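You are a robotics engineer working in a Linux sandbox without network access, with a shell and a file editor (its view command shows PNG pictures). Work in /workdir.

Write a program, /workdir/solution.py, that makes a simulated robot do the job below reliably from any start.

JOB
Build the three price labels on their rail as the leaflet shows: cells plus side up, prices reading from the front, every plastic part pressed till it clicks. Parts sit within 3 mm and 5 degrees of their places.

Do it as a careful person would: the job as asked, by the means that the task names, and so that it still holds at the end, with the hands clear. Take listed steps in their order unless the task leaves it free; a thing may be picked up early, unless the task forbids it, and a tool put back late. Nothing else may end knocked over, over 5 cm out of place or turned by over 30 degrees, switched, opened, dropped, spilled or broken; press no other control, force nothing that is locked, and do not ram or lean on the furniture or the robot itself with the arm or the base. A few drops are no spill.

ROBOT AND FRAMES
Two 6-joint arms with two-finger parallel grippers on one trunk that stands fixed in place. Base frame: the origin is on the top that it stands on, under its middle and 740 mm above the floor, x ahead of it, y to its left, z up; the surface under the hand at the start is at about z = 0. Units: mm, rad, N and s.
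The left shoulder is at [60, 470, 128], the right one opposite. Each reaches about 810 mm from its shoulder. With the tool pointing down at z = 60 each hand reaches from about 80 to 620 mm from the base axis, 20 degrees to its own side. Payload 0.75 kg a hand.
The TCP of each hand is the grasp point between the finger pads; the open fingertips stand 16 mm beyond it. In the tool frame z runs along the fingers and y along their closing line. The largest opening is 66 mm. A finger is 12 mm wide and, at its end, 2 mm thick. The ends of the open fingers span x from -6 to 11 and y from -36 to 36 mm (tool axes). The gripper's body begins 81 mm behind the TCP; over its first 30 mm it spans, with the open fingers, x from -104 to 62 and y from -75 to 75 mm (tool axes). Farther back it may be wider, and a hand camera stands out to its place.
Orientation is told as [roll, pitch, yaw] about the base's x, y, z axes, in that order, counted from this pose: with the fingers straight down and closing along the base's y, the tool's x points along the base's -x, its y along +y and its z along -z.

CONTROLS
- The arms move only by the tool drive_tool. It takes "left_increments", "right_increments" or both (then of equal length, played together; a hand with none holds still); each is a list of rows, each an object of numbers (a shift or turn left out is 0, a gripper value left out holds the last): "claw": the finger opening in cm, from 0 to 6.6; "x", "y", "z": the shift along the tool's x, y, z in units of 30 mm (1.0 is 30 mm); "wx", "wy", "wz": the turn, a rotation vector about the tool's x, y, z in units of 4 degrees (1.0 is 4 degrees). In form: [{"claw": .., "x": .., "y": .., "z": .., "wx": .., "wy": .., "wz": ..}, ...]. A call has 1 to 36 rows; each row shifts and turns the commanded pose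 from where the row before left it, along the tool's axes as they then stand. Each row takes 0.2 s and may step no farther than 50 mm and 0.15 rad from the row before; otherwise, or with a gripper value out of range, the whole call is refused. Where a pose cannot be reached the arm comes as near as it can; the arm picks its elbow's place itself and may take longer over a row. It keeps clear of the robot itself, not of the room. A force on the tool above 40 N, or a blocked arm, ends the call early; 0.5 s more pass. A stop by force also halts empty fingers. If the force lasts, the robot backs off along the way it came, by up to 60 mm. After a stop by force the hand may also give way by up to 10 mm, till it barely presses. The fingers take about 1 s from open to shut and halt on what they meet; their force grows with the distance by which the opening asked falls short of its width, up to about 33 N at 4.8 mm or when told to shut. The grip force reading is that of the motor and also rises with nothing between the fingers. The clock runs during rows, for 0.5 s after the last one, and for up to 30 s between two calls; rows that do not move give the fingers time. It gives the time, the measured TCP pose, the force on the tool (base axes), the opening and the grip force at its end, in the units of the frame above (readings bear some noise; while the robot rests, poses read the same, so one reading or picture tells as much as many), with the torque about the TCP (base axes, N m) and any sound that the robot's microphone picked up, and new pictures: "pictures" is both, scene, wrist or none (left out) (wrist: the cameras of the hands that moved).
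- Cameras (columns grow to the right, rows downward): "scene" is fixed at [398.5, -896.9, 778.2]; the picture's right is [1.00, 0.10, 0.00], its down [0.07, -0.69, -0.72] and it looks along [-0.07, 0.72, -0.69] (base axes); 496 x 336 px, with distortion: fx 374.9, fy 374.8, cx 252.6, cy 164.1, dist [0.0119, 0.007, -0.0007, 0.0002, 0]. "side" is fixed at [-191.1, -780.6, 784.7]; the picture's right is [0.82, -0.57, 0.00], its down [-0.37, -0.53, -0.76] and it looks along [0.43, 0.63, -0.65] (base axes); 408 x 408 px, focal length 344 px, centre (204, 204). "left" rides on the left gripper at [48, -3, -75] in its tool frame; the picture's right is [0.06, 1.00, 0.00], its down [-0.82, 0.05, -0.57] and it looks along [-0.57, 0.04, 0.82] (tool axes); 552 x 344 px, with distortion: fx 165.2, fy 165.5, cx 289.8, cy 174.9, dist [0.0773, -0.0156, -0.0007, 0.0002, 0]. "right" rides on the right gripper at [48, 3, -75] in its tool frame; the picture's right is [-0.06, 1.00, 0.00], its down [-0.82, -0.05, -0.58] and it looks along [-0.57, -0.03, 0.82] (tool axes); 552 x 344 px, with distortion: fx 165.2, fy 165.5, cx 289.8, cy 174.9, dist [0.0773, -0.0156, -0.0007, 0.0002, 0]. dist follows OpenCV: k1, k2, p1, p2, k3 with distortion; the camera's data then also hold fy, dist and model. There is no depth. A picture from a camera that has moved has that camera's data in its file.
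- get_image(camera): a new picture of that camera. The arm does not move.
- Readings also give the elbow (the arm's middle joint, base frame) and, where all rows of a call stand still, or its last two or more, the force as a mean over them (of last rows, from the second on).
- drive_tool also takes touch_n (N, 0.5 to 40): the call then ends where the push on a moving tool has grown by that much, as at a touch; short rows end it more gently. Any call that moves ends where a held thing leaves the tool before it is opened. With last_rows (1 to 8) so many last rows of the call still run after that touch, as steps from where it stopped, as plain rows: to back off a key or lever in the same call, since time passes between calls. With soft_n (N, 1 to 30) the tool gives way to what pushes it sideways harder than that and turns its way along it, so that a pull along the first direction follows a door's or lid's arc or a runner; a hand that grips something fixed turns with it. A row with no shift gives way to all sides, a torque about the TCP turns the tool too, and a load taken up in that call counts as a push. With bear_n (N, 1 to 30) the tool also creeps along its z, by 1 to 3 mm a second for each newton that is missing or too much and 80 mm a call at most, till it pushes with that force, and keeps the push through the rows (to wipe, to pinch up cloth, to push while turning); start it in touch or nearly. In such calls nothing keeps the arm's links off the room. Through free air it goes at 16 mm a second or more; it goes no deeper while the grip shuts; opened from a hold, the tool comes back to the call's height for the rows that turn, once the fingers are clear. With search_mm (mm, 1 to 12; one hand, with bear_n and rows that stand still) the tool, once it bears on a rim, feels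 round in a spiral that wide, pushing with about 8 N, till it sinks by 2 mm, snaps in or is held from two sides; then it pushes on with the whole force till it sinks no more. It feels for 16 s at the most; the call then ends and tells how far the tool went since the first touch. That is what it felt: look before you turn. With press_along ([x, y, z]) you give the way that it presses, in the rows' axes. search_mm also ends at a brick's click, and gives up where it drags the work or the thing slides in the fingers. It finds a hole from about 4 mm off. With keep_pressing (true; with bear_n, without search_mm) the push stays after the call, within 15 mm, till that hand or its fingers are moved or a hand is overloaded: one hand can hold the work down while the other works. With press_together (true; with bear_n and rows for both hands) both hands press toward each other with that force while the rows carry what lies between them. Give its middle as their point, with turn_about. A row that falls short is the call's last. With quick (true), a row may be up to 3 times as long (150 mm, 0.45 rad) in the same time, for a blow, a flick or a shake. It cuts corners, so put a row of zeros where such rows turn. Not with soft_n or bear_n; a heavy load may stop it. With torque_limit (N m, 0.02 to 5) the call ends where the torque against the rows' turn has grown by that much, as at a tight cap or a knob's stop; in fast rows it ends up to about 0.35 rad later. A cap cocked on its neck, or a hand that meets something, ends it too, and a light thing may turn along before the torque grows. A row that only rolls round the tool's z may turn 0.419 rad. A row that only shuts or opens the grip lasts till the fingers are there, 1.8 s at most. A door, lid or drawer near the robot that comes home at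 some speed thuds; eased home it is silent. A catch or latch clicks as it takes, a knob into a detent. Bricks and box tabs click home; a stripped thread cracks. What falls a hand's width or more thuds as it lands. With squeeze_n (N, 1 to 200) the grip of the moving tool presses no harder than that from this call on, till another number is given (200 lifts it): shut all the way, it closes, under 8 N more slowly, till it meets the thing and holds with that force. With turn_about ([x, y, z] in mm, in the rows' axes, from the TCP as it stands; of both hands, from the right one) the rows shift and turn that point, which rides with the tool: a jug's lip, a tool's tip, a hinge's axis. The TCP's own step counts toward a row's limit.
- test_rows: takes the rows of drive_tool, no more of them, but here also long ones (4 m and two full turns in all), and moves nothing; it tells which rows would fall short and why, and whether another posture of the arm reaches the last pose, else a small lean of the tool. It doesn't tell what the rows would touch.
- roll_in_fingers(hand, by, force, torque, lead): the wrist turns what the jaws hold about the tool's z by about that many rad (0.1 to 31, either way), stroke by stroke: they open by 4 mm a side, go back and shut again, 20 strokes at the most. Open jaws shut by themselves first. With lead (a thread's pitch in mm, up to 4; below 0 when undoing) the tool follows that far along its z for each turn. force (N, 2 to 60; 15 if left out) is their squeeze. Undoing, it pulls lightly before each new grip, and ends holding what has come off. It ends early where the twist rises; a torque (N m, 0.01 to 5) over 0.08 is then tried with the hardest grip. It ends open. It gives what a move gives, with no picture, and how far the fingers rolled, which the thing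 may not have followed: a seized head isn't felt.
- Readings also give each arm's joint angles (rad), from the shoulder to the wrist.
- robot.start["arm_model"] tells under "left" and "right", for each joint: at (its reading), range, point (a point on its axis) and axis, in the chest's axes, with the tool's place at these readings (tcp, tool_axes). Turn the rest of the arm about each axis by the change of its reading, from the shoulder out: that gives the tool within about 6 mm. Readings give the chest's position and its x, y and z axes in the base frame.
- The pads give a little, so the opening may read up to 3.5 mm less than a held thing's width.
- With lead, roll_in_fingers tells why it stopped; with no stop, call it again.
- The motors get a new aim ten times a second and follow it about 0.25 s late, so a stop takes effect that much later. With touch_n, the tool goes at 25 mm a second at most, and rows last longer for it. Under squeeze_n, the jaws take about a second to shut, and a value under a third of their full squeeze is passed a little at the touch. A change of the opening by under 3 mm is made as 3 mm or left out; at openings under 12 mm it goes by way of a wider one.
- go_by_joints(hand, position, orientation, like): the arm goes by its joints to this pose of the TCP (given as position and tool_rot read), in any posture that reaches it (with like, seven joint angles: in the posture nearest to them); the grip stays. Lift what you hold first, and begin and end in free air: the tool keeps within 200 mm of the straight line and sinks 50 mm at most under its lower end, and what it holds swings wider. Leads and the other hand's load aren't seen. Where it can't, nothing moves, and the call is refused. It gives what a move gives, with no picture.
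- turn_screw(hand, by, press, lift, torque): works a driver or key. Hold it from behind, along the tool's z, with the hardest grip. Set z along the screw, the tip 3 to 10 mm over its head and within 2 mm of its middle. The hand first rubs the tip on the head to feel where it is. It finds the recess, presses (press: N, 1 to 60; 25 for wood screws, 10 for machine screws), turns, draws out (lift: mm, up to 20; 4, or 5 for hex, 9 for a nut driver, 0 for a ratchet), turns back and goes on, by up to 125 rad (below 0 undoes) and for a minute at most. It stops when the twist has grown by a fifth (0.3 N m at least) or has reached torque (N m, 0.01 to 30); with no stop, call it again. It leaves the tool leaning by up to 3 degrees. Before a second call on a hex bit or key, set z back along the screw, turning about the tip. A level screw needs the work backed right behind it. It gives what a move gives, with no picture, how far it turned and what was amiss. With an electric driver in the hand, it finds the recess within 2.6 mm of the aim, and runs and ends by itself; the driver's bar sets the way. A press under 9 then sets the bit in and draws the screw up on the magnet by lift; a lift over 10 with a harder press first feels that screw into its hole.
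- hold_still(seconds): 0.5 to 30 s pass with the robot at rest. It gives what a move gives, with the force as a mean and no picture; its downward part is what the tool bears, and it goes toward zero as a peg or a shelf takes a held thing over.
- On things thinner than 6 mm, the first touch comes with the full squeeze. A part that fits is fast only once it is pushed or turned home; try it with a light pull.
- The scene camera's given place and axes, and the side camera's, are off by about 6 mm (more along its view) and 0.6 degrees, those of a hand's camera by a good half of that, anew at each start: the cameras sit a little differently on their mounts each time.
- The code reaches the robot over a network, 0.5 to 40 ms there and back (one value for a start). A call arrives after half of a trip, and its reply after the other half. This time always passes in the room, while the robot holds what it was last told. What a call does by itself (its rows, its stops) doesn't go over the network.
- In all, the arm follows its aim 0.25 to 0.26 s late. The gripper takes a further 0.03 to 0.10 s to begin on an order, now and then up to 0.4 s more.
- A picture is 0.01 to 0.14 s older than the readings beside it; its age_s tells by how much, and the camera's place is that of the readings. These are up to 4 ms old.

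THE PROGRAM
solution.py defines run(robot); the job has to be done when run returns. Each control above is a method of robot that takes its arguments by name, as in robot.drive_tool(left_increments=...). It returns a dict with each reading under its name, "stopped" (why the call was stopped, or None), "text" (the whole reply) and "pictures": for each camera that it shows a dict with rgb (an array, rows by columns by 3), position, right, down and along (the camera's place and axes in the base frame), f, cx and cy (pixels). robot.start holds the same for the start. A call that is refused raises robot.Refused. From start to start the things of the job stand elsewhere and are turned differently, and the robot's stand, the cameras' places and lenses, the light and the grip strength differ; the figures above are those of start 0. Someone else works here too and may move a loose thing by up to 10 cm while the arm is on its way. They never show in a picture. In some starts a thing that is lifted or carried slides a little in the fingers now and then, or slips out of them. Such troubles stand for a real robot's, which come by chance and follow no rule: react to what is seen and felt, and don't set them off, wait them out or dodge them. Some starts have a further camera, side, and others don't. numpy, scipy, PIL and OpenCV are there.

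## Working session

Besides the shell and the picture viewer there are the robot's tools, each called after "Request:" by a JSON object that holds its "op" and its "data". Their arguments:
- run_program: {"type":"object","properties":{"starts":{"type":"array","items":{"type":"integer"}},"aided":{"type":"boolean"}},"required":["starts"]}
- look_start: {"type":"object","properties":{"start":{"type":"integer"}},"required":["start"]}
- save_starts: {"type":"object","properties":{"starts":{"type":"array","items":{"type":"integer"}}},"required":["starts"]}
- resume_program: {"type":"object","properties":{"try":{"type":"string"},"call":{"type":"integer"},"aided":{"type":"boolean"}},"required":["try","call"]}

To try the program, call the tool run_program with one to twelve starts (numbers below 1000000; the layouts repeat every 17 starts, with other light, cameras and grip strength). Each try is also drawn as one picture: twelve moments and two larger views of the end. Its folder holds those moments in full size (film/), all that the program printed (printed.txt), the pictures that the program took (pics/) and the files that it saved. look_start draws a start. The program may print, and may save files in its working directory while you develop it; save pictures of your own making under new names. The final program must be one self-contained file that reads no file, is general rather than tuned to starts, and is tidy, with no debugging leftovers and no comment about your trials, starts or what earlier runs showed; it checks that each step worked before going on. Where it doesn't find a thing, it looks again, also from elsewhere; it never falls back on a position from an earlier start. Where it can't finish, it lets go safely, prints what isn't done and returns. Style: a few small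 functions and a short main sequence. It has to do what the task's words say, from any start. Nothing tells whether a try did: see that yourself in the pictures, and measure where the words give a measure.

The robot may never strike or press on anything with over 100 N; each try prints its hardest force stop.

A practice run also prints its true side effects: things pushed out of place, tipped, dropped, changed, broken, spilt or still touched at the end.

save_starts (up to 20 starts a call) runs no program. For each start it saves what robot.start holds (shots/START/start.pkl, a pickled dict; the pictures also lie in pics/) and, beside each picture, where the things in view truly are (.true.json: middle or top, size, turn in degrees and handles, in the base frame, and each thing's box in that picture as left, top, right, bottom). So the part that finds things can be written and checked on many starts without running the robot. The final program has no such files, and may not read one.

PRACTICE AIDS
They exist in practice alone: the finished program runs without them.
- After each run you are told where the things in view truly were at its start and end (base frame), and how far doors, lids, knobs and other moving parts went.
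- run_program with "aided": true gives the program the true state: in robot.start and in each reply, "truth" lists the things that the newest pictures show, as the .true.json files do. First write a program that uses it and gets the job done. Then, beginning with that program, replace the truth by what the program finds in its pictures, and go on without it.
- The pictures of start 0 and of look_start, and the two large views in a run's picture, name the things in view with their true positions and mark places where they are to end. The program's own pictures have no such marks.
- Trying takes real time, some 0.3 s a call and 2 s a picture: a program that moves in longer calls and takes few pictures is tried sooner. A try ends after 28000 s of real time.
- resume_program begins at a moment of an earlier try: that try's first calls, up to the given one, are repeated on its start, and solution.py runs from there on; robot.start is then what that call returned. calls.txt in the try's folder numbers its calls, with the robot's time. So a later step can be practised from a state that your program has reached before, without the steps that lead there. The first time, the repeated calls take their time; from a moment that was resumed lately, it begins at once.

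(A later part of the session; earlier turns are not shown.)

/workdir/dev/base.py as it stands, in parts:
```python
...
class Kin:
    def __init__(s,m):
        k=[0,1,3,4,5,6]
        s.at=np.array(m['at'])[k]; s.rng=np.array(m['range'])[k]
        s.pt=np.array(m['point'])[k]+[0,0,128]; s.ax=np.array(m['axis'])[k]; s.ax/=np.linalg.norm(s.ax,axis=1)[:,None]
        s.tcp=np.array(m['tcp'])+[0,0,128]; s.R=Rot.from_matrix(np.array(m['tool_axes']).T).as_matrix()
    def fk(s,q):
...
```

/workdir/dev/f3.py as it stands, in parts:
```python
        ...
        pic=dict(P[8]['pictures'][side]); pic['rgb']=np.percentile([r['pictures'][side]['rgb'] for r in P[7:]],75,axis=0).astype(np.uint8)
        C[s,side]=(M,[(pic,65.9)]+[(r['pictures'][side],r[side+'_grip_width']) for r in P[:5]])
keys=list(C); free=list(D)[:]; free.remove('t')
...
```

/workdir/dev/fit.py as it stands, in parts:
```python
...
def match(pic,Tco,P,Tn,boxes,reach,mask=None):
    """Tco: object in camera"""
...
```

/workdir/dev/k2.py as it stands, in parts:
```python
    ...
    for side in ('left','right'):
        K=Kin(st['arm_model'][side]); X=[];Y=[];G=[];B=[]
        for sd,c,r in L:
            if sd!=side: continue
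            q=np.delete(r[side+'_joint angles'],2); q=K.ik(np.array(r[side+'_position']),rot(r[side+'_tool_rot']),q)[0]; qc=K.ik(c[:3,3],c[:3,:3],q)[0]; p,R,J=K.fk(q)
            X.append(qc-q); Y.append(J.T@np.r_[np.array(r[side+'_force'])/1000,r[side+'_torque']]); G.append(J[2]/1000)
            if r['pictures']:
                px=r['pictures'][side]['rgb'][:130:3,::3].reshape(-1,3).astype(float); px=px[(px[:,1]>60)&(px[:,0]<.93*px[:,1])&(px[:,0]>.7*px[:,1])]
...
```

```bash
mkdir -p /workdir/dev/src; cd /workdir/dev/src; cat > a_geo.py <<'E'
"""Builds three price labels on their rail, with two arms and their hand cameras.

Places are 4x4 poses in the rail's frame (mm): x across the rail and away from the robot, y along
it to the left, z up from the table. A part's frame is the same, with its origin under its middle.
The tool's frame has its origin between the fingertips.
"""
from collections import namedtuple
from itertools import product

import cv2
import numpy as np
from numpy.linalg import inv, norm
from scipy.optimize import least_squares
from scipy.spatial.transform import Rotation


# ---------------------------------------------------------------- poses

def pose(p=(0, 0, 0), r=(0, 0, 0)):
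    """The pose with position p and rotation vector r; both may be stacks."""
    p, r = np.broadcast_arrays(np.array(p, float), np.array(r, float))
    T = np.zeros(p.shape[:-1] + (4, 4))
    T[..., :3, :3] = Rotation.from_rotvec(r.reshape(-1, 3).copy()).as_matrix().reshape(p.shape + (3,))
    T[..., :3, 3], T[..., 3, 3] = p, 1
    return T


def flat(x=0, y=0, z=0, yaw=0):
    return pose((x, y, z), (0, 0, yaw))


def frame(axes, p=(0, 0, 0)):
    return pose(p, Rotation.from_matrix(np.transpose(axes)).as_rotvec())


def gap(A, B):
    """The shift and the turn from A to B, in A's axes."""
    D = inv(A) @ B
    turn = Rotation.from_matrix(D[..., :3, :3].reshape(-1, 3, 3)).as_rotvec()
    return np.concatenate([D[..., :3, 3], turn.reshape(D.shape[:-2] + (3,))], -1)


def apply(T, points):
    return points @ np.swapaxes(T[..., :3, :3], -1, -2) + T[..., None, :3, 3]


def apart(A, B):
    return norm(A[..., :2, 3] - B[..., :2, 3], axis=-1)


def lattice(*axes):
    return np.stack(np.meshgrid(*axes, indexing='ij'), -1).reshape(-1, len(axes)).astype(float)


# ---------------------------------------------------------------- shapes

Shape = namedtuple('Shape', 'points tangents boxes')
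Kind = namedtuple('Kind', 'name colour shape size grip turns')


def box(width, length, low, high, x=0, y=0):
    return np.array([[x - width / 2, y - length / 2, low], [x + width / 2, y + length / 2, high]])


def line(a, b, step=3):
    a, b = np.array(a, float), np.array(b, float)
    n = max(2, int(norm(b - a) / step))
    return np.linspace(a, b, n + 2)[1:-1], np.tile((b - a) / norm(b - a), (n, 1))


def arc(radius, z, y=0, middle=0, span=2 * np.pi, n=16):
    a = middle + span * ((np.arange(n) + 0.5) / n - 0.5)
    return (np.c_[radius * np.cos(a), y + radius * np.sin(a), np.full(n, z)],
            np.c_[-np.sin(a), np.cos(a), np.zeros(n)])


def outline(b, step=3):
    corners = np.unique(lattice(*b.T), axis=0)
    return [line(p, q, step) for p, q in product(corners, corners) if (p <= q).all() and (p < q).sum() == 1]


def shape(boxes, marks=(), step=3):
    """The edges of a solid made of boxes, and those of the marks on it."""
    edges = list(marks)
    for P, T in (edge for b in boxes for edge in outline(b, step)):
        around = [P + 0.05 * d for d in lattice(*[[0] if t else [-1, 1] for t in T[0]])]
        filled = sum(np.any([((b[0] < Q) & (Q < b[1])).all(1) for b in boxes], 0) for Q in around)
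        edges.append((P[filled % 2 == 1], T[filled % 2 == 1]))
    return Shape(*map(np.vstack, zip(*edges)), list(boxes))


SLOTS = {'blue': 100, 'pink': 0, 'orange': -100}
STRIP_X, BAR_TOP, POST_Y, WELL_Y, BACK_FLOOR, BACK_CHANNEL = -36.3, 21.2, 169.1, 16.6, 12.1, 6.5
RAIL = shape([box(79.5, 389.3, 0, 4.4, -5), box(29.5, 360, 4.4, BAR_TOP)]
             + [box(22.4, 7.9, BAR_TOP, 24.9, 0, y) for y in (-150, -50, 50, 150)]
             + [box(18.7, 10.9, BAR_TOP, 28.8, 0, y) for y in (-POST_Y, POST_Y)],
             [e for y in SLOTS.values() for e in outline(box(11, 80, 4.4, 4.4, STRIP_X, y), 4)], 4)
BACK = shape([box(49.7, 90, BACK_CHANNEL, BACK_FLOOR)]
             + [box(8.95, 90, 0, BACK_CHANNEL, x) for x in (-20.375, 20.375)]
             + [box(43, 5.8, BACK_FLOOR, 17.1, 0, y) for y in (-38.5, 38.5)],
             [arc(6, BACK_FLOOR, y) for y in (-WELL_Y, WELL_Y)]
             + [arc(r, 15.7, y, a, 1.4, 7) for r, y, a in product((13.6, 15.7), (-WELL_Y, WELL_Y), (-1.57, 1.57))])
DISPLAY = shape([box(50, 90, 0, 11)], outline(box(34.4, 72, 11, 11, 0.4)) + [line((9.3, -34, 11), (9.3, 34, 11))])
CAP = shape([box(30, 22, 0, 17)], step=2)
CELL = shape([], [arc(12.25, 5, n=48)])

BACKS = {c: Kind(c + ' back', c, BACK, (49.7, 90, 12.1), 3, 2) for c in SLOTS}
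DISPLAYS = {c: Kind(c + ' display', c, DISPLAY, (50, 90, 11), 3, 1) for c in SLOTS}
END_CAP = Kind('end cap', 'black', CAP, (30, 22, 17), 6, 2)
COIN_CELL = Kind('cell', 'white', CELL, (24.5, 24.5, 5), 0.5, 24)
KINDS = [*BACKS.values(), *DISPLAYS.values(), END_CAP, COIN_CELL]
E
cat > b_see.py <<'E'


# ---------------------------------------------------------------- seeing

Fit = namedtuple('Fit', 'pose share count info')


def finger(opening, side):
    """The inner corners of a fingertip, and the edges that run back from them."""
    y = opening / 2 - 0.1
    return np.array([[12.9, y + 19.7, -40], [5, y + 2, 0], [5, y, 0], [-5, y, 0], [-19.4, y + 4, -40]]) * (1, side, 1)


def pixel_rays(pic):
    K = np.array([[pic['f'], 0, pic['cx']], [0, pic['fy'], pic['cy']], [0, 0, 1]])
    h, w = pic['rgb'].shape[:2]
    xy = cv2.undistortPointsIter(lattice(range(h), range(w))[:, None, ::-1].copy(), K, np.array(pic['dist']),
                                 None, None, (3, 20, 1e-3))
    return np.dstack([xy.reshape(h, w, 2), np.ones((h, w))]).astype(np.float32)


class View:
    """A picture of a hand's camera, sorted by colour, and the place that it was taken from."""

    def __init__(self, hand, pic):
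        self.hand, self.pic, self.q, self.opening = hand, pic, hand.q, hand.opening
        self.rgb = pic['rgb'].astype(np.float32)
        self.interpret()

    def interpret(self):
        self.place = self.hand.tool(self.q) @ self.hand.mount
        self.clear = cv2.erode(np.uint8(~self.fingers()), np.ones((5, 5), np.uint8)) > 0
        rgb = cv2.GaussianBlur(self.rgb, (0, 0), 0.6) + 8
        r, g, b = rgb[::4, ::4][self.clear[::4, ::4]].T
        green = (g > 70) & (r < 0.93 * g) & (r > 0.7 * g) & (b < 1.05 * g)
        if green.sum() > 100:
            self.hand.table = np.median(np.c_[r / g, g / g, b / g][green], 0) * np.median(g[green])
        tone = np.log(rgb / self.hand.table)
        red, blue, light = tone[..., 0] - tone[..., 1], tone[..., 2] - tone[..., 1], tone.max(2)
        lit = light > -0.7
        masks = dict(blue=lit & (blue > 0.33) & (red < 0.1 - 0.2 * blue),
                     pink=lit & (red > 0.4) & (blue > 0.22 * red),
                     orange=lit & (red > 0.33) & (blue < -0.3),
                     red=lit & (red > 0.5) & (abs(blue) < 0.3),
                     black=light < -0.6,
                     white=(light > 0.15) & (abs(red - 0.15) < 0.12) & (abs(blue - 0.08) < 0.12),
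                     table=(abs(light) < 0.55) & (red < 0.07) & (red > -0.15) & (abs(blue) < 0.1))
        self.masks = {name: mask & self.clear for name, mask in masks.items()}

    def fingers(self):
        eye, rays = self.hand.mount[:3, 3], self.hand.rays @ np.float32(self.hand.mount[:3, :3].T)
        covered = False
        for side in (-1, 1):
            back, outer, near, far, rear = finger(self.opening, side)
            knuckle = np.array([[20, side * 50, -60], [20, 0, -60]])
            edges = (back, outer), knuckle, (near, far), (far, rear)
            within = [rays @ np.float32(np.cross(a - eye, b - eye)) * side > 0 for a, b in edges]
            covered = covered | (within[0] | within[1]) & within[2] & within[3]
        return covered

    def project(self, T, points):
        P = apply(inv(self.place) @ T, points)
        x, y = (P[:, :2] / np.maximum(P[:, 2:], 1e-3)).T
        k1, k2, p1, p2, k3 = self.pic['dist']
        r2 = np.minimum(x * x + y * y, 4.5)
        gain = 1 + r2 * (k1 + r2 * (k2 + r2 * k3))
        u, v = x * gain + 2 * p1 * x * y + p2 * (r2 + 2 * x * x), y * gain + p1 * (r2 + 2 * y * y) + 2 * p2 * x * y
        return np.c_[self.pic['f'] * u + self.pic['cx'], self.pic['fy'] * v + self.pic['cy']]

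    def shows(self, mask, T, points):
        """Which of the points fall on the mask."""
        u, v = self.project(T, points).T
        inside = (u > 2) & (v > 2) & (u < mask.shape[1] - 3) & (v < mask.shape[0] - 3)
        inside[inside] = mask[np.int32(v[inside] + 0.5), np.int32(u[inside] + 0.5)]
        return inside

    def share(self, colour, T, points):
        """The share of the points in sight that have this colour."""
        return self.shows(self.masks[colour], T, points).sum() / max(1, self.shows(self.clear, T, points).sum())

    def blobs(self, colour, z):
        """The patches of a colour as rectangles at height z: pose, width and length."""
        for contour in cv2.findContours(np.uint8(self.masks[colour]), cv2.RETR_LIST, cv2.CHAIN_APPROX_NONE)[0]:
            rays = self.hand.rays[contour[:, 0, 1], contour[:, 0, 0]] @ self.place[:3, :3].T
            if len(rays) > 14 and rays[:, 2].max() < -0.1 and cv2.contourArea(contour, True) < 0:
                xy = self.place[:2, 3] + rays[:, :2] * (z - self.place[2, 3]) / rays[:, 2:]
                centre, size, angle = cv2.minAreaRect(np.float32(xy))
                yield flat(*centre, 0, np.radians(angle + 90 * (size[0] > size[1]))), min(size), max(size)

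    def in_sight(self, T, points, solids):
        seen = self.shows(self.clear, T, points)
        for place, solid in solids:
            P, eye = apply(inv(place) @ T, points), (inv(place) @ self.place)[:3, 3]
            for low, high in solid.boxes:
                t = np.sort([(low + 0.05 - P) / (eye - P + 1e-9), (high - 0.05 - P) / (eye - P + 1e-9)], 0)
                seen &= np.maximum(t[0].max(1), 0) > t[1].min(1)
        return seen

    def edges(self, at, normal, reach):
        """Offset and strength of the picture's best edge within reach of each pixel, along its normal."""
        s = np.arange(-reach - 1, reach + 1.01, 0.5)
        profile = 0
        for side in (-1, 0, 1):
            uv = np.float32((at + side * normal[:, ::-1] * (-1, 1))[:, None] + s[:, None] * normal[:, None])
            profile = profile + cv2.remap(self.rgb, uv, None, cv2.INTER_CUBIC, borderMode=cv2.BORDER_REPLICATE) / 3
        step, fine = (norm(p[:, 2:] - p[:, :-2], axis=2) for p in (profile, np.maximum(profile, 0) ** 1.7))
        s, mid, rows = s[1:-1], step[:, 1:-1], np.arange(len(at))
        peak = (mid >= step[:, :-2]) & (mid > step[:, 2:]) & (mid > 4)
        i = 1 + (peak * np.sqrt(mid) * np.exp(-(s[1:-1] / reach) ** 2)).argmax(1)
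        strength = step[rows, i] * peak.any(1)
        i = np.clip(i - 1 + np.argmax([fine[rows, i + k] for k in (-1, 0, 1)], 0), 1, len(s) - 2)
        a, b, c = (fine[rows, i + k] for k in (-1, 0, 1))
        return s[i] + np.clip((a - c) / 4 / np.minimum(a - 2 * b + c, -1e-6), -0.5, 0.5), strength

    def fit(self, model, guess, doubt, reaches=(5, 3, 2, 2), solids=(), start=None):
        """Moves a shape onto the picture's edges; doubt tells how far off the guess may be, axis by axis."""
        T, prior = guess if start is None else start, 1 / np.square(doubt)
        for reach in reaches:
            at = self.project(T, model.points)
            along = self.project(T, model.points + model.tangents * 0.1) - at
            use = self.in_sight(T, model.points, [(T, model), *solids]) & (norm(along, axis=1) > 0.015)
            if use.sum() < 10:
                return Fit(guess, 0, 0, np.zeros((6, 6)))
            P, normal = model.points[use], along[use, ::-1] * (-1, 1) / norm(along[use], axis=1)[:, None]
            offset, strength = self.edges(at[use], normal, reach)
            found = (at[use] * normal).sum(1) + offset
            for _ in range(3):
                miss, *moved = ((self.project(T, P + d) * normal).sum(1) - found for d in np.eye(4, 3, -1) * 0.01)
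                slope = (np.array(moved) - miss).T / 0.01
                J = np.c_[slope, np.cross(P, slope)]
                weight = np.minimum(strength / 20, 1) / (1 + (miss / max(0.3, reach / 5)) ** 2)
                info = J.T @ (J * weight[:, None])
                change = np.linalg.solve(info + np.diag(prior), -J.T @ (weight * miss) - prior * gap(guess, T))
                T = T @ pose(change[:3], change[3:])
        good = (abs(miss) < 0.8) & (strength > 0)
        return Fit(T, good.mean(), good.sum(), info)

    def best_fit(self, model, guess, doubt, tries=6, reaches=(8, 5, 3, 2, 2), solids=()):
        jolts = np.random.default_rng(0).normal(0, 0.7, (tries, 6)) * doubt * (np.arange(tries) > 0)[:, None]
        return max((self.fit(model, guess, doubt, reaches, solids, guess @ pose(j[:3], j[3:])) for j in jolts),
                   key=lambda f: f.count * f.share)

    def rail(self):
        """The rail, roughly, from its three colour strips."""
        strips = [[T[:2, 3] for T, width, length in self.blobs(c, 4) if 4 < width < 20 and 55 < length < 105]
                  for c in SLOTS]
        for left, middle, right in product(*strips):
            d = left - right
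            if 160 < norm(d) < 240 and norm((left + right) / 2 - middle) < 12:
                return flat(*middle, 0, np.arctan2(-d[0], d[1])) @ flat(-STRIP_X)
E
cat > c_hand.py <<'E'


# ---------------------------------------------------------------- the arms

TIPS = flat(4, 0, 16)
DOWN = frame([(-1, 0, 0), (0, 1, 0), (0, 0, -1)])
WRIST, REACH = np.array([[-4, 0, -216]]), 588
SAG, PLAY = np.array([0, -18, -8, 0, 0, 0]) / 1e3, np.array([5, 11, 6, 2, 2, 4]) / 1e3
LEVER = np.array([1, 1, 1, 200, 200, 200])


class Hand:
    """An arm with its gripper and camera. Its model is corrected from every view of the rail."""

    def __init__(self, robot, side):
        self.robot, self.side, self.sign = robot, side, 1 if side == 'left' else -1
        model, chest = robot.start['arm_model'][side], robot.start['chest position']
        self.zero, self.limits, point, axis = (np.delete(model[k], 2, 0) for k in ('at', 'range', 'point', 'axis'))
        self.twists = np.zeros((6, 4, 4))
        for twist, p, a in zip(self.twists, point + chest, axis / norm(axis, axis=1)[:, None]):
            twist[:3] = np.c_[np.cross(np.eye(3), a), np.cross(p, a)]
        self.shoulder, self.home = point[1] + chest, frame(model['tool_axes'], np.add(model['tcp'], chest))
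        self.errors, self.sightings, self.fix = np.zeros(13), [], np.eye(4)
        self.note(robot.start)
        self.aim, self.lead = self.q, np.array([SAG - PLAY, SAG + PLAY])
        pic = robot.start['pictures'][side]
        self.mount = inv(self.tool(self.q)) @ frame([pic['right'], pic['down'], pic['along']], pic['position'])
        self.rays, self.table = pixel_rays(pic), np.median(pic['rgb'][:100], (0, 1)) + 8

    def tcp(self, q):
        """The pose that the robot reads at these joint angles, in its base frame."""
        a = (q - self.zero)[..., None, None]
        turns = np.eye(4) + np.sin(a) * self.twists + (1 - np.cos(a)) * (self.twists @ self.twists)
        T = self.home
        for i in range(5, -1, -1):
            T = turns[..., i, :, :] @ T
        return T

    def base(self, errors=None):
        x, y, yaw = (self.errors if errors is None else errors)[:3]
        return flat(x, y, 0, yaw)

    def tool(self, q, errors=None):
        """Where the fingertips truly are. The errors: the base's place, joint offsets, flex, camera turn."""
        e = self.errors if errors is None else errors
        load = np.sin(q[..., 1:2] + q[..., 2:3] * (0, 0, 1, 0, 0, 0)) * np.r_[0, e[8:10], 0, 0, 0]
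        T = self.base(e) @ self.tcp(q + np.r_[0, e[3:8]] + load) @ TIPS @ pose(r=e[10:])
        return self.fix @ T if errors is None else T

    def jacobian(self, q, model):
        T = model(q[..., None, :] + np.eye(7, 6, -1) * 1e-5)
        return T[..., 0, :, :], np.swapaxes(gap(T[..., :1, :, :], T[..., 1:, :, :]), -1, -2) / 1e-5

    def solve(self, goal, q=None):
        """The joint angles for a pose, or a stack of them, and how far they miss it."""
        fresh = q is None
        if fresh:
            way = (inv(self.base()) @ goal)[..., :3, 3] - self.shoulder
            q = np.zeros(way.shape[:-1] + (6,)) + (0, 0.2, 1.4, 0, 1.5, 0)
            q[..., 0] = -self.sign * np.arctan2(way[..., 1], way[..., 0])
            q[..., 5] = gap(self.tool(q), goal)[..., 5] * np.sign(self.jacobian(self.q, self.tcp)[1][5, 5])
        for _ in range(25):
            T, J = self.jacobian(q, self.tool)
            miss, J = gap(T, goal) * LEVER, J * LEVER[:, None]
            if abs(miss).max() < 0.02:
                break
            Jt = np.swapaxes(J, -1, -2)
            step = np.linalg.solve(Jt @ J + 30 * np.eye(6), Jt @ miss[..., None])[..., 0]
            q = q + step / np.maximum(1, abs(step).max(-1, keepdims=True) / 0.4)
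            q[..., :5] = np.clip(q[..., :5], *self.limits[:5].T)
        if fresh:
            q[..., 5] = (q[..., 5] + np.pi) % (2 * np.pi) - np.pi
        return q, norm(miss, axis=-1)

    def note(self, reply):
        """Takes in a reply; the joint readings are coarse and are refined by the position reading."""
        self.reply, self.opening = reply, reply[self.side + '_grip_width']
        q = np.delete(reply[self.side + '_joint angles'], 2)
        T, J = self.jacobian(q, self.tcp)
        self.q = q + np.linalg.pinv(J[:3]) @ gap(T, pose(reply[self.side + '_position']))[:3]

    def calibrate_mount(self, views):
        """Places the camera against the fingertips, which all its pictures show."""
        view = View(self, dict(views[0].pic, rgb=np.percentile([v.rgb for v in views], 75, axis=0)))
        view.place, view.clear = self.mount, np.ones_like(view.clear)
        tips = shape([], [line(*finger(self.opening, side)[i:i + 2], 1.5) for side in (-1, 1) for i in (0, 2, 3)])
        found = view.best_fit(tips, np.eye(4), (4, 4, 4, 1e-4, 1e-4, 1e-4), 8, (14, 10, 6, 3, 2))
        self.mount = inv(found.pose) @ self.mount
        return found.share > 0.7

    def calibrate(self, view, rail):
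        """Learns from a fit of the rail, and makes the model true for this very place."""
        seen = inv(rail.pose) @ view.place
        D = inv(rail.pose) @ view.place @ inv(self.mount)
        carry = np.array([gap(D, pose(d[:3], d[3:]) @ D) for d in np.eye(6) * 1e-5]).T / 1e-5
        spread = carry @ inv(rail.info + np.eye(6) * 1e-3) @ carry.T + np.diag([0.4 / LEVER] * np.eye(6)[0] @ np.eye(6) if False else (0.4 / LEVER) ** 2)
        self.sightings.append((view.q, D, inv(np.linalg.cholesky(spread))))
        q, tools, weights = map(np.array, zip(*self.sightings))
        usual = np.r_[1e3, 1e3, 10, 0.01, 0.01, 0.04, 0.04, 0.04, 0.008, 0.008, 0.005, 0.005, 0.005]
        self.errors = least_squares(
            lambda e: np.r_[(weights @ gap(tools, self.tool(q, e))[..., None]).ravel(), e / usual],
            self.errors, x_scale=np.minimum(usual, 3), loss='soft_l1', max_nfev=12).x
E
```

```text
(no output)
```

```bash
cd /workdir/dev/src; python - <<'E'
s=open('c_hand.py').read()
i=s.index('    def calibrate(self, view, rail):')
s=s[:i]+'''    def calibrate(self, view, rail):
        """Learns from a fit of the rail, and makes the model true for this very place."""
        true = inv(rail.pose) @ view.place @ inv(self.mount)
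        nudge = np.eye(6) * 1e-5
        carry = gap(true, pose(nudge[:, :3], nudge[:, 3:]) @ true).T / 1e-5
        spread = carry @ inv(rail.info + np.eye(6) * 1e-3) @ carry.T + np.diag(0.4 / LEVER) ** 2
        self.sightings.append((view.q, true, inv(np.linalg.cholesky(spread))))
        q, tools, weights = map(np.array, zip(*self.sightings))
        usual = np.r_[1e3, 1e3, 10, 0.01, 0.01, 0.04, 0.04, 0.04, 0.008, 0.008, 0.005, 0.005, 0.005]
        self.errors = least_squares(
            lambda e: np.r_[(weights @ gap(tools, self.tool(q, e))[..., None]).ravel(), e / usual],
            self.errors, x_scale=np.minimum(usual, 3), loss='soft_l1', max_nfev=20).x
        self.fix = true @ inv(self.tool(view.q, self.errors))
        view.place = true @ self.mount

    def here(self):
        return self.tool(self.q)

    def look(self):
        reply = self.robot.get_image(camera=self.side)
        self.note(reply)
        return View(self, reply['pictures'][self.side])

    def drive(self, aims, opening=None, **options):
        """Plays joint aims as rows, and returns the reply."""
        T = self.tcp(np.array([self.aim, *aims]))
        steps = gap(T[:-1], T[1:]) / np.repeat([30, np.radians(4)], 3)
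        rows = [dict(zip(('x', 'y', 'z', 'wx', 'wy', 'wz'), step.tolist())) for step in steps]
        if opening is not None:
            rows[0]['claw'] = opening / 10
        for i in range(0, len(rows), 36):
            self.note(self.robot.drive_tool(**{self.side + '_increments': rows[i:i + 36]}, **options))
            self.aim = aims[:i + 36][-1]
            if self.reply['stopped']:
                self.aim = self.q
                break
        return self.reply

    def grip(self, opening):
        return self.drive([self.aim] * 7, opening)

    def follow(self, path, stride=30, **options):
        """Goes along joint angles; each joint's aim leads it by what friction and weight take."""
        path = np.array([self.q, *path])
        T = self.tcp(path)
        steps = gap(T[:-1], T[1:])
        cost = np.r_[0, np.cumsum(np.maximum(norm(steps[:, :3], axis=1) / stride, norm(steps[:, 3:], axis=1) / 0.1))]
        marks = np.linspace(0, cost[-1], 2 + int(cost[-1]))
        path = np.array([np.interp(marks, cost, angles) for angles in path.T]).T
        aims, lead, way, last = [], self.aim - self.q, np.zeros(6, int), self.q
        for q in path[1:]:
            moves = abs(q - last) > (3e-4, 3e-4, 3e-4, 8e-4, 8e-4, 1.5e-3)
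            way[moves] = np.sign(q - last)[moves]
            lead = np.where(way > 0, self.lead[1], np.where(way < 0, self.lead[0], lead))
            if not aims:
                aims.append(last + lead)
            last = np.where(moves, q, last)
            aims.append(last + lead)
        reply = self.drive(aims + aims[-1:], **options)
        if not reply['stopped']:
            change = (self.aim - self.q - lead) * (way != 0)
            far = norm(steps[:, :3], axis=1).sum() > 15
            self.lead += change * np.array([far | (way < 0), far | (way > 0)])
        return reply

    def straight(self, goal, stride=30, **options):
        here = self.here()
        step = gap(here, goal) * np.linspace(0, 1, 9)[1:, None]
        return self.follow(self.solve(here @ pose(step[:, :3], step[:, 3:]), np.tile(self.q, (8, 1)))[0], stride, **options)

    def settle(self, goal, within=0.3):
        """Goes to a pose close by and corrects until the readings agree."""
        for _ in range(7):
            miss = gap(self.here(), goal)
            if norm(miss[:3]) < within and norm(miss[3:]) < 0.006:
                return True
            self.straight(goal, 10)
        return False

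    def in_reach(self, T):
        """The poses drawn toward the shoulder as far as the arm's length demands."""
        arm = apply(T, WRIST)[..., 0, :] - apply(self.base(), self.shoulder[None])[0]
        most = np.sqrt(REACH ** 2 - arm[..., 2:] ** 2)
        return pose(arm * (1, 1, 0) * np.minimum(0, most / norm(arm[..., :2], axis=-1, keepdims=True) - 1)) @ T

    def route(self, goal, height):
        """Joint angles that go up to a height, across and down to the goal."""
        self.fix = np.eye(4)
        start, end = self.q, self.solve(goal)[0]
        t = np.linspace(0, 1, 30)
        q = np.array([start] * 5 + list(start + t[:, None] * (end - start)) + [end] * 5)
        T = self.tool(q)
        low = T[[0, -1], 2, 3]
        high = np.maximum(low, height)
        T[:, 2, 3] = np.interp(np.arange(40), (0, 5, 34, 39), (low[0], *high, low[1]))
        T[1:-1] = self.in_reach(T[1:-1])
        return self.solve(T, q)[0]
'''
open('c_hand.py','w').write(s)
E
cat > /workdir/dev/build.sh <<'E'
cd /workdir/dev; cat src/*.py > core.py
E
cat > /workdir/dev/rec.py <<'E'
"""dev only: records the calls"""
import pickle, numpy as np, re, time
np.set_printoptions(precision=2,suppress=True,linewidth=200)
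class Rec:
    def __init__(s,robot): s.robot=robot; s.start=robot.start; s.Refused=robot.Refused; s.log=[]; s.truth={}
    def __getattr__(s,name):
        f=getattr(s.robot,name)
        def g(**kw):
            r=f(**kw); s.log.append((name,kw,r))
            extra=[l for l in r.get('text','').split('\n') if not re.match(r'(left|right)[_ ]|chest|time_s',l)]
            if extra and name!='test_rows': print('   #%d'%len(s.log),name,' | '.join(extra)[:400])
            return r
        return g
    def save(s): pickle.dump((s.start,s.log),open('log.pkl','wb'))
E
sh /workdir/dev/build.sh
cat > /workdir/solution.py <<'E'
import sys
sys.path.insert(0,'/workdir/dev')
from core import *
from rec import *
def run(robot):
    R=Rec(robot)
    try: main(R)
    finally: R.save()
def main(robot):
    H=[Hand(robot,s) for s in ('left','right')]
    park=lambda h: flat(250,h.sign*470,250)@DOWN
    def sync(h):
        T=h.tcp(h.aim); h.note(robot.go_by_joints(hand=h.side,position=T[:3,3].tolist(),orientation=Rotation.from_matrix((T@DOWN)[:3,:3]).as_euler('xyz').tolist()))
    for h in H:
        h.follow(h.route(park(h),240)); q=h.q; sync(h); print('sync',(h.q-q)*1000,(h.aim-h.q)*1000)
    for h in H:
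        V=[]
        for x,y,pitch,roll in ((330,450,-0.25,0),(300,450,0.1,0),(220,450,0.35,0),(190,170,0.25,-0.2),(260,120,0,-0.3),(360,140,-0.3,-0.2)):
            T=pose((x,h.sign*y,250),(h.sign*roll,pitch,0))@DOWN
            h.follow(h.route(T,240)); V.append(h.look()); print(h.side,gap(T,h.here())*LEVER,h.q)
        print('mount',h.calibrate_mount(V),h.mount[:3,3])
        for v in V:
            v.interpret(); W=v.rail()
            if W is not None:
                f=v.best_fit(RAIL,W,(6,6,12,.04,.04,.02),10,(12,8,5,3,2,2)); print('rail',W[:3,3],f.share,f.count)
                if f.share>0.5: h.calibrate(v,f); h.fix=np.eye(4); print(h.errors*np.r_[1,1,[57.3]*11])
        for y,yaw in ((80,0),(120,-1.5)):
            T=h.in_reach(flat(-20,h.sign*y,100,h.sign*yaw)@DOWN)
            h.follow(h.route(T,100)); v=h.look(); f=v.best_fit(RAIL,np.eye(4),(4,4,4,.015,.015,.015)); print(gap(np.eye(4),f.pose)*LEVER,f.share,f.count); h.calibrate(v,f); print(h.errors*np.r_[1,1,[57.3]*11])
        rg=np.random.default_rng(0)
        for k in range(6):
            T=h.in_reach(flat(rg.uniform(-50,0),h.sign*rg.uniform(0,200),90,-h.sign*1.57)@DOWN)
            h.follow(h.route(T,90))
            for dz in (0,-30,-38):
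                G=flat(0,0,dz)@T
                for i in range(5):
                    m=gap(G,h.here())*LEVER; print('  ',dz,i,m,(h.lead*1000).round(0).tolist())
                    if norm(m[:3])<0.3 and norm(m[3:])<1.2: break
                    h.straight(G,10)
        h.follow(h.route(park(h),240))
E
```

```text
(no output)
```

Request:
{"op": "run_program", "data": {"starts": [0]}}

```text
start 0: the program crashed; ended at 10 s after 6 calls; force stops 0; side effects: none; picture: runs/008_start0/film.png
truly, at the start (base frame, mm): coin cell middle [250.0, 18.0, 19.0], turned -94.0 degrees; coin cell middle [247.0, -38.0, 19.0], turned -69.0 degrees; coin cell middle [243.0, -94.0, 19.0], turned -69.0 degrees; coin cell middle [240.0, -150.0, 19.0], turned -44.0 degrees; coin cell middle [236.0, -206.0, 19.0], turned -44.0 degrees; coin cell middle [233.0, -262.0, 19.0], turned -19.0 degrees; blue label back middle [129.0, 102.0, 9.0], turned -127.0 degrees; blue price display middle [547.0, -460.0, 6.0], turned -169.0 degrees; pink label back middle [452.0, 68.0, 9.0], turned 15.0 degrees; pink price display middle [462.0, -181.0, 6.0], turned -144.0 degrees; orange label back middle [259.0, 148.0, 9.0], turned 112.0 degrees; orange price display middle [293.0, -373.0, 6.0], turned 179.0 degrees; black end cap middle [433.0, 222.0, 9.0], turned 145.0 degrees; black end cap middle [438.0, -302.0, 9.0], turned -175.0 degrees; cell holder middle [241.0, -122.0, 8.0], turned -94.0 degrees; price rail leaflet middle [630.0, -122.0, 133.0], turned -90.0 degrees
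truly, at the end (base frame, mm): coin cell middle [250.0, 18.0, 19.0], turned -94.0 degrees; coin cell middle [247.0, -38.0, 19.0], turned -69.0 degrees; coin cell middle [243.0, -94.0, 19.0], turned -69.0 degrees; coin cell middle [240.0, -150.0, 19.0], turned -44.0 degrees; coin cell middle [236.0, -206.0, 19.0], turned -44.0 degrees; coin cell middle [233.0, -262.0, 19.0], turned -19.0 degrees; blue label back middle [129.0, 102.0, 9.0], turned -127.0 degrees; blue price display middle [547.0, -460.0, 6.0], turned -169.0 degrees; pink label back middle [452.0, 68.0, 9.0], turned 15.0 degrees; pink price display middle [462.0, -181.0, 6.0], turned -144.0 degrees; orange label back middle [259.0, 148.0, 9.0], turned 112.0 degrees; orange price display middle [293.0, -373.0, 6.0], turned 179.0 degrees; black end cap middle [433.0, 222.0, 9.0], turned 145.0 degrees; black end cap middle [438.0, -302.0, 9.0], turned -175.0 degrees; green banded wipes roll middle [390.0, 435.0, 51.0], turned -90.0 degrees; purple banded wipes roll middle [390.0, 525.0, 51.0], turned 50.0 degrees
sync [ 14.49   1.57   0.19 -16.47   3.36  12.  ] [ 5.81  3.43 -6.04 -1.13  3.3   4.8 ]
sync [ 12.12  -1.49   3.48 -15.87   1.28  10.  ] [ 8.51 -1.63 -3.86 -4.87  4.14  3.51]
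   #6 get_image taken
Traceback (most recent call last):
  File "solution.py", line 7, in run
    try: main(R)
         ~~~~^^^
  File "solution.py", line 20, in main
    h.follow(h.route(T,240)); V.append(h.look()); print(h.side,gap(T,h.here())*LEVER,h.q)
                                       ~~~~~~^^
  File "/workdir/dev/core.py", line 372, in look
    self.note(reply)
    ~~~~~~~~~^^^^^^^
  File "/workdir/dev/core.py", line 338, in note
    self.reply, self.opening = reply, reply[self.side + '_grip_width']
                                      ~~~~~^^^^^^^^^^^^^^^^^^^^^^^^^^^
KeyError: 'left_grip_width'
```

```bash
cd /workdir/dev/src; python - <<'E'
s=open('c_hand.py').read()
s=s.replace('''        reply = self.robot.get_image(camera=self.side)
        self.note(reply)
        return View(self, reply['pictures'][self.side])
''','''        return View(self, self.drive([self.aim], pictures='wrist')['pictures'][self.side])

    def reset_aim(self):
        """Sets the robot's aim outright, since rows only tell steps from it."""
        T = self.tcp(self.aim) @ DOWN
        angles = Rotation.from_matrix(T[:3, :3]).as_euler('xyz')
        self.note(self.robot.go_by_joints(hand=self.side, position=T[:3, 3].tolist(), orientation=angles.tolist()))
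''')
open('c_hand.py','w').write(s)
s=open('/workdir/solution.py').read()
i=s.index('    def sync(h)');j=s.index('    for h in H:\n        V=[]')
s=s[:i]+'''    for h in H:
        h.reset_aim(); h.follow(h.route(park(h),240))
'''+s[j:]
open('/workdir/solution.py','w').write(s)
E
sh /workdir/dev/build.sh
```

```text
(no output)
```

Request:
{"op": "run_program", "data": {"starts": [0]}}

```text
start 0: the program crashed; ended at 153 s after 72 calls; force stops 0; side effects: none; picture: runs/009_start0/film.png
truly, at the start (base frame, mm): coin cell middle [250.0, 18.0, 19.0], turned -94.0 degrees; coin cell middle [247.0, -38.0, 19.0], turned -69.0 degrees; coin cell middle [243.0, -94.0, 19.0], turned -69.0 degrees; coin cell middle [240.0, -150.0, 19.0], turned -44.0 degrees; coin cell middle [236.0, -206.0, 19.0], turned -44.0 degrees; coin cell middle [233.0, -262.0, 19.0], turned -19.0 degrees; blue label back middle [129.0, 102.0, 9.0], turned -127.0 degrees; blue price display middle [547.0, -460.0, 6.0], turned -169.0 degrees; pink label back middle [452.0, 68.0, 9.0], turned 15.0 degrees; pink price display middle [462.0, -181.0, 6.0], turned -144.0 degrees; orange label back middle [259.0, 148.0, 9.0], turned 112.0 degrees; orange price display middle [293.0, -373.0, 6.0], turned 179.0 degrees; black end cap middle [433.0, 222.0, 9.0], turned 145.0 degrees; black end cap middle [438.0, -302.0, 9.0], turned -175.0 degrees; cell holder middle [241.0, -122.0, 8.0], turned -94.0 degrees; price rail leaflet middle [630.0, -122.0, 133.0], turned -90.0 degrees
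truly, at the end (base frame, mm): coin cell middle [250.0, 18.0, 19.0], turned -94.0 degrees; coin cell middle [247.0, -38.0, 19.0], turned -69.0 degrees; coin cell middle [243.0, -94.0, 19.0], turned -69.0 degrees; coin cell middle [240.0, -150.0, 19.0], turned -44.0 degrees; coin cell middle [236.0, -206.0, 19.0], turned -44.0 degrees; coin cell middle [233.0, -262.0, 19.0], turned -19.0 degrees; blue label back middle [129.0, 102.0, 9.0], turned -127.0 degrees; blue price display middle [547.0, -460.0, 6.0], turned -169.0 degrees; pink label back middle [452.0, 68.0, 9.0], turned 15.0 degrees; pink price display middle [462.0, -181.0, 6.0], turned -144.0 degrees; orange label back middle [259.0, 148.0, 9.0], turned 112.0 degrees; orange price display middle [293.0, -373.0, 6.0], turned 179.0 degrees; black end cap middle [433.0, 222.0, 9.0], turned 145.0 degrees; black end cap middle [438.0, -302.0, 9.0], turned -175.0 degrees; price rail leaflet middle [630.0, -122.0, 133.0], turned -90.0 degrees; cell holder middle [241.0, -122.0, 8.0], turned -94.0 degrees
5979.0, 1821.0, 5171.0, 2050.0, -6078.0, 2711.0], [5989.0, 1843.0, 5183.0, 2054.0, -6074.0, 2719.0]]
   -30 2 [ 115.08  109.76 -162.8  -156.13  117.   -193.22] [[6137.0, 1809.0, 5457.0, 2388.0, -7229.0, 1887.0], [6147.0, 1831.0, 5469.0, 2392.0, -7225.0, 1895.0]]
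   -30 3 [ 117.15  112.82 -162.68 -158.26  118.13 -189.97] [[6296.0, 1800.0, 5732.0, 2741.0, -8380.0, 1081.0], [6306.0, 1822.0, 5744.0, 2745.0, -8376.0, 1089.0]]
   -30 4 [ 117.4   114.1  -162.81 -158.26  118.69 -189.94] [[6461.0, 1790.0, 6007.0, 3097.0, -9531.0, 280.0], [6471.0, 1812.0, 6019.0, 3101.0, -9527.0, 288.0]]
   -38 0 [ 117.5   114.09 -170.81 -158.29  118.76 -189.94] [[6625.0, 1780.0, 6281.0, 3453.0, -10682.0, -521.0], [6635.0, 1802.0, 6293.0, 3457.0, -10678.0, -513.0]]
   -38 1 [ -70.61  204.58 -171.08 -194.14  -79.16  105.41] [[6812.0, 2057.0, 6240.0, 4596.0, -10534.0, -389.0], [6822.0, 2079.0, 6252.0, 4600.0, -10530.0, -381.0]]
   -38 2 [  -1.29  168.71 -215.83 -247.51   36.82  257.38] [[6700.0, 2543.0, 6102.0, 5795.0, -10783.0, 601.0], [6710.0, 2565.0, 6114.0, 5799.0, -10779.0, 609.0]]
   -38 3 [ 112.96   63.27 -203.4  -237.75   44.63  327.11] [[5702.0, 3195.0, 5883.0, 6757.0, -11695.0, 1544.0], [5712.0, 3217.0, 5895.0, 6761.0, -11691.0, 1552.0]]
   -38 4 [ 157.79   50.74 -193.78 -206.53   31.89  343.28] [[4455.0, 3914.0, 5690.0, 7523.0, -12757.0, 2344.0], [4465.0, 3936.0, 5702.0, 7527.0, -12753.0, 2352.0]]
Traceback (most recent call last):
  File "solution.py", line 7, in run
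    try: main(R)
         ~~~~^^^
  File "solution.py", line 31, in main
    h.follow(h.route(T,90))
    ~~~~~~~~^^^^^^^^^^^^^^^
  File "/workdir/dev/core.py", line 414, in follow
    reply = self.drive(aims + aims[-1:], **options)
  File "/workdir/dev/core.py", line 387, in drive
    self.note(self.robot.drive_tool(**{self.side + '_increments': rows[i:i + 36]}, **options))
              ~~~~~~~~~~~~~~~~~~~~~^^^^^^^^^^^^^^^^^^^^^^^^^^^^^^^^^^^^^^^^^^^^^^^^^^^^^^^^^^
  File "/workdir/dev/rec.py", line 9, in g
    r=f(**kw); s.log.append((name,kw,r))
Refused: row 17 steps farther than a row can; nothing moved
```

```bash
cd /workdir; head -60 runs/009_start0/printed.txt | cut -c1-220
```

```text
left [ 0.9  -0.98  5.02 -0.    5.06  1.12] [ 0.09 -0.43  1.9  -0.02  1.45  0.09]
left [-0.31 -0.02  0.73  0.07 -1.47 -0.57] [ 0.08 -0.31  1.77  0.01  1.77  0.08]
left [ 0.02  0.48 -3.67 -0.86 -4.07  0.36] [ 0.09 -0.4   1.88  0.03  2.    0.09]
left [-2.78  3.7   4.69 -2.57  1.9  -1.59] [ 0.94 -0.13  1.65  0.32  1.62  0.96]
left [ 2.29  0.06  1.01 -1.15  1.16 -0.65] [ 0.96 -0.02  1.5   0.18  1.42  0.95]
left [-1.65 -0.58  1.22  0.13  0.63  0.19] [ 0.87  0.06  1.41 -0.1   1.32  0.88]
mount True [ 48.    -1.54 -95.26]
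[0. 0. 0. 0. 0. 0.] 0 0
[0. 0. 0. 0. 0. 0. 0. 0. 0. 0. 0. 0. 0.]
[-4.03 -1.4  -0.47  1.41 -1.14 -4.52] 0.47540983606557374 203
[ 5.19  3.59  1.2   0.01  0.    0.19 -0.41  0.03  0.    0.    0.   -0.   -0.  ]
   0 0 [ 72.45   6.58  -7.31  -0.66   0.02 -23.43] [[81.0, 231.0, -297.0, 13.0, 64.0, -60.0], [91.0, 253.0, -285.0, 17.0, 68.0, -52.0]]
   0 1 [ 72.46   6.58  -7.41  -0.7    0.17 -23.43] [[63.0, 462.0, -595.0, 16.0, 128.0, -196.0], [73.0, 484.0, -583.0, 20.0, 132.0, -188.0]]
   0 2 [ 72.48   6.58  -7.42  -0.76   0.4  -23.43] [[46.0, 693.0, -892.0, 19.0, 192.0, -331.0], [56.0, 715.0, -880.0, 23.0, 196.0, -323.0]]
   0 3 [ 72.38   6.68  -7.41  -0.77   0.36 -23.47] [[29.0, 923.0, -1188.0, 22.0, 255.0, -467.0], [39.0, 945.0, -1176.0, 26.0, 259.0, -459.0]]
   0 4 [ 72.28   6.69  -7.31  -0.78   0.34 -23.48] [[12.0, 1153.0, -1485.0, 26.0, 319.0, -602.0], [22.0, 1175.0, -1473.0, 30.0, 323.0, -594.0]]
   -30 0 [ 72.07   6.69 -37.21  -0.77   0.28 -23.49] [[-5.0, 1383.0, -1781.0, 29.0, 384.0, -738.0], [5.0, 1405.0, -1769.0, 33.0, 388.0, -730.0]]
   -30 1 [ 70.22   8.05 -36.7   -1.11  -0.65 -23.87] [[-18.0, 1644.0, -2022.0, 35.0, 364.0, -873.0], [-8.0, 1666.0, -2010.0, 39.0, 368.0, -865.0]]
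   -30 2 [ 69.35   8.42 -36.48  -1.55  -1.7  -23.47] [[-33.0, 1905.0, -2263.0, 46.0, 351.0, -1009.0], [-23.0, 1927.0, -2251.0, 50.0, 355.0, -1001.0]]
   -30 3 [ 69.25   8.42 -36.48  -1.56  -1.7  -23.48] [[-47.0, 2166.0, -2505.0, 56.0, 337.0, -1145.0], [-37.0, 2188.0, -2493.0, 60.0, 341.0, -1137.0]]
   -30 4 [ 68.93   8.42 -36.28  -1.5   -1.96 -23.5 ] [[-62.0, 2427.0, -2746.0, 66.0, 326.0, -1280.0], [-52.0, 2449.0, -2734.0, 70.0, 330.0, -1272.0]]
   -38 0 [ 67.84   9.31 -43.66  -2.12  -3.35 -23.14] [[-76.0, 2689.0, -2991.0, 81.0, 322.0, -1416.0], [-66.0, 2711.0, -2979.0, 85.0, 326.0, -1408.0]]
   -38 1 [ 67.62   9.84 -43.55  -2.43  -3.77 -23.04] [[-89.0, 2961.0, -3224.0, 99.0, 298.0, -1551.0], [-79.0, 2983.0, -3212.0, 103.0, 302.0, -1543.0]]
   -38 2 [ 67.52   9.87 -43.45  -2.71  -3.85 -22.76] [[-104.0, 3233.0, -3457.0, 118.0, 273.0, -1687.0], [-94.0, 3255.0, -3445.0, 122.0, 277.0, -1679.0]]
   -38 3 [ 67.52   9.97 -43.35  -2.75  -3.8  -22.8 ] [[-118.0, 3505.0, -3689.0, 138.0, 249.0, -1822.0], [-108.0, 3527.0, -3677.0, 142.0, 253.0, -1814.0]]
   -38 4 [ 67.51   9.97 -43.35  -2.71  -3.95 -22.8 ] [[-132.0, 3777.0, -3923.0, 157.0, 225.0, -1958.0], [-122.0, 3799.0, -3911.0, 161.0, 229.0, -1950.0]]
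   0 0 [118.25  39.91  -5.25  -2.75  -3.86 -22.82] [[-118.0, 4462.0, -4752.0, 196.0, 400.0, -2187.0], [-108.0, 4484.0, -4740.0, 200.0, 404.0, -2179.0]]
   0 1 [  92.57   50.24 -177.85    0.01   -5.06    9.13] [[-44.0, 4852.0, -4731.0, 199.0, 14.0, -2067.0], [-34.0, 4874.0, -4719.0, 203.0, 18.0, -2059.0]]
   0 2 [ 107.5    97.54 -155.37    6.31   -6.59  -16.3 ] [[172.0, 5328.0, -4894.0, 168.0, -265.0, -1935.0], [182.0, 5350.0, -4882.0, 172.0, -261.0, -1927.0]]
   0 3 [ 120.01  167.55 -148.69   23.8     7.48  -11.34] [[629.0, 5762.0, -5034.0, 59.0, -620.0, -1548.0], [639.0, 5784.0, -5022.0, 63.0, -616.0, -1540.0]]
   0 4 [ 72.7  231.19 -82.05  18.3   42.81  12.96] [[1157.0, 5847.0, -4918.0, 45.0, -1053.0, -957.0], [1167.0, 5869.0, -4906.0, 49.0, -1049.0, -949.0]]
   -30 0 [-13.11 192.34 -52.96 -20.07  24.96   4.38] [[1500.0, 5727.0, -4648.0, 162.0, -1312.0, -591.0], [1510.0, 5749.0, -4636.0, 166.0, -1308.0, -583.0]]
   -30 1 [ 17.21 128.6  -43.   -24.87  12.32 -16.25] [[1713.0, 5811.0, -4647.0, 285.0, -1466.0, -480.0], [1723.0, 5833.0, -4635.0, 289.0, -1462.0, -472.0]]
   -30 2 [ 16.34 128.72 -42.78 -25.03  11.34 -16.71] [[1926.0, 5896.0, -4648.0, 408.0, -1614.0, -372.0], [1936.0, 5918.0, -4636.0, 412.0, -1610.0, -364.0]]
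   -30 3 [ 15.97 128.71 -42.76 -24.98  10.5  -17.46] [[2138.0, 5982.0, -4651.0, 532.0, -1756.0, -268.0], [2148.0, 6004.0, -4639.0, 536.0, -1752.0, -260.0]]
   -30 4 [ 16.06 128.71 -42.76 -24.96  10.29 -17.44] [[2351.0, 6070.0, -4656.0, 656.0, -1898.0, -164.0], [2361.0, 6092.0, -4644.0, 660.0, -1894.0, -156.0]]
   -38 0 [ 23.07 128.6  -54.45 -26.67   9.17 -17.44] [[2559.0, 6188.0, -4697.0, 788.0, -2028.0, -67.0], [2569.0, 6210.0, -4685.0, 792.0, -2024.0, -59.0]]
   -38 1 [ 27.28 129.71 -57.72 -31.29   4.98 -15.97] [[2758.0, 6346.0, -4765.0, 945.0, -2155.0, 21.0], [2768.0, 6368.0, -4753.0, 949.0, -2151.0, 29.0]]
   -38 2 [ 27.57 129.72 -57.82 -31.53   4.92 -16.  ] [[2957.0, 6506.0, -4834.0, 1104.0, -2281.0, 108.0], [2967.0, 6528.0, -4822.0, 1108.0, -2277.0, 116.0]]
   -38 3 [ 27.29 129.52 -58.18 -31.29   2.65 -15.71] [[3155.0, 6673.0, -4914.0, 1263.0, -2393.0, 195.0], [3165.0, 6695.0, -4902.0, 1267.0, -2389.0, 203.0]]
   -38 4 [ 26.57 128.33 -60.56 -30.67  -7.2  -14.04] [[3351.0, 6875.0, -5039.0, 1423.0, -2446.0, 282.0], [3361.0, 6897.0, -5027.0, 1427.0, -2442.0, 290.0]]
   0 0 [-212.09  143.25  -93.61  -34.12  -52.12    0.28] [[3818.0, 6805.0, -4547.0, 1734.0, -2442.0, 625.0], [3828.0, 6827.0, -4535.0, 1738.0, -2438.0, 633.0]]
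   0 1 [-300.18  204.74 -136.26  -28.72  -76.45   17.12] [[4250.0, 5893.0, -2727.0, 1774.0, -2943.0, 1154.0], [4260.0, 5915.0, -2715.0, 1778.0, -2939.0, 1162.0]]
   0 2 [-309.83  204.43 -130.94  -21.57  -83.66   18.06] [[4695.0, 4958.0, -890.0, 1766.0, -3413.0, 1688.0], [4705.0, 4980.0, -878.0, 1770.0, -3409.0, 1696.0]]
   0 3 [-313.28  202.17 -118.38  -15.95  -82.58   22.31] [[5146.0, 4025.0, 901.0, 1725.0, -3853.0, 2244.0], [5156.0, 4047.0, 913.0, 1729.0, -3849.0, 2252.0]]
   0 4 [-292.9   112.57  -38.5    11.63  -26.44   56.01] [[5473.0, 2951.0, 2740.0, 1635.0, -4503.0, 2827.0], [5483.0, 2973.0, 2752.0, 1639.0, -4499.0, 2835.0]]
   -30 0 [-291.83  110.08  -68.5    10.17  -24.74   56.2 ] [[5793.0, 1869.0, 4596.0, 1555.0, -5169.0, 3405.0], [5803.0, 1891.0, 4608.0, 1559.0, -5165.0, 3413.0]]
   -30 1 [  11.53  149.31 -186.93 -126.26   23.25 -187.81] [[5979.0, 1821.0, 5171.0, 2050.0, -6078.0, 2711.0], [5989.0, 1843.0, 5183.0, 2054.0, -6074.0, 2719.0]]
   -30 2 [ 115.08  109.76 -162.8  -156.13  117.   -193.22] [[6137.0, 1809.0, 5457.0, 2388.0, -7229.0, 1887.0], [6147.0, 1831.0, 5469.0, 2392.0, -7225.0, 1895.0]]
   -30 3 [ 117.15  112.82 -162.68 -158.26  118.13 -189.97] [[6296.0, 1800.0, 5732.0, 2741.0, -8380.0, 1081.0], [6306.0, 1822.0, 5744.0, 2745.0, -8376.0, 1089.0]]
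   -30 4 [ 117.4   114.1  -162.81 -158.26  118.69 -189.94] [[6461.0, 1790.0, 6007.0, 3097.0, -9531.0, 280.0], [6471.0, 1812.0, 6019.0, 3101.0, -9527.0, 288.0]]
   -38 0 [ 117.5   114.09 -170.81 -158.29  118.76 -189.94] [[6625.0, 1780.0, 6281.0, 3453.0, -10682.0, -521.0], [6635.0, 1802.0, 6293.0, 3457.0, -10678.0, -513.0]]
   -38 1 [ -70.61  204.58 -171.08 -194.14  -79.16  105.41] [[6812.0, 2057.0, 6240.0, 4596.0, -10534.0, -389.0], [6822.0, 2079.0, 6252.0, 4600.0, -10530.0, -381.0]]
   -38 2 [  -1.29  168.71 -215.83 -247.51   36.82  257.38] [[6700.0, 2543.0, 6102.0, 5795.0, -10783.0, 601.0], [6710.0, 2565.0, 6114.0, 5799.0, -10779.0, 609.0]]
   -38 3 [ 112.96   63.27 -203.4  -237.75   44.63  327.11] [[5702.0, 3195.0, 5883.0, 6757.0, -11695.0, 1544.0], [5712.0, 3217.0, 5895.0, 6761.0, -11691.0, 1552.0]]
   -38 4 [ 157.79   50.74 -193.78 -206.53   31.89  343.28] [[4455.0, 3914.0, 5690.0, 7523.0, -12757.0, 2344.0], [4465.0, 3936.0, 5702.0, 7527.0, -12753.0, 2352.0]]
Traceback (most recent call last):
```

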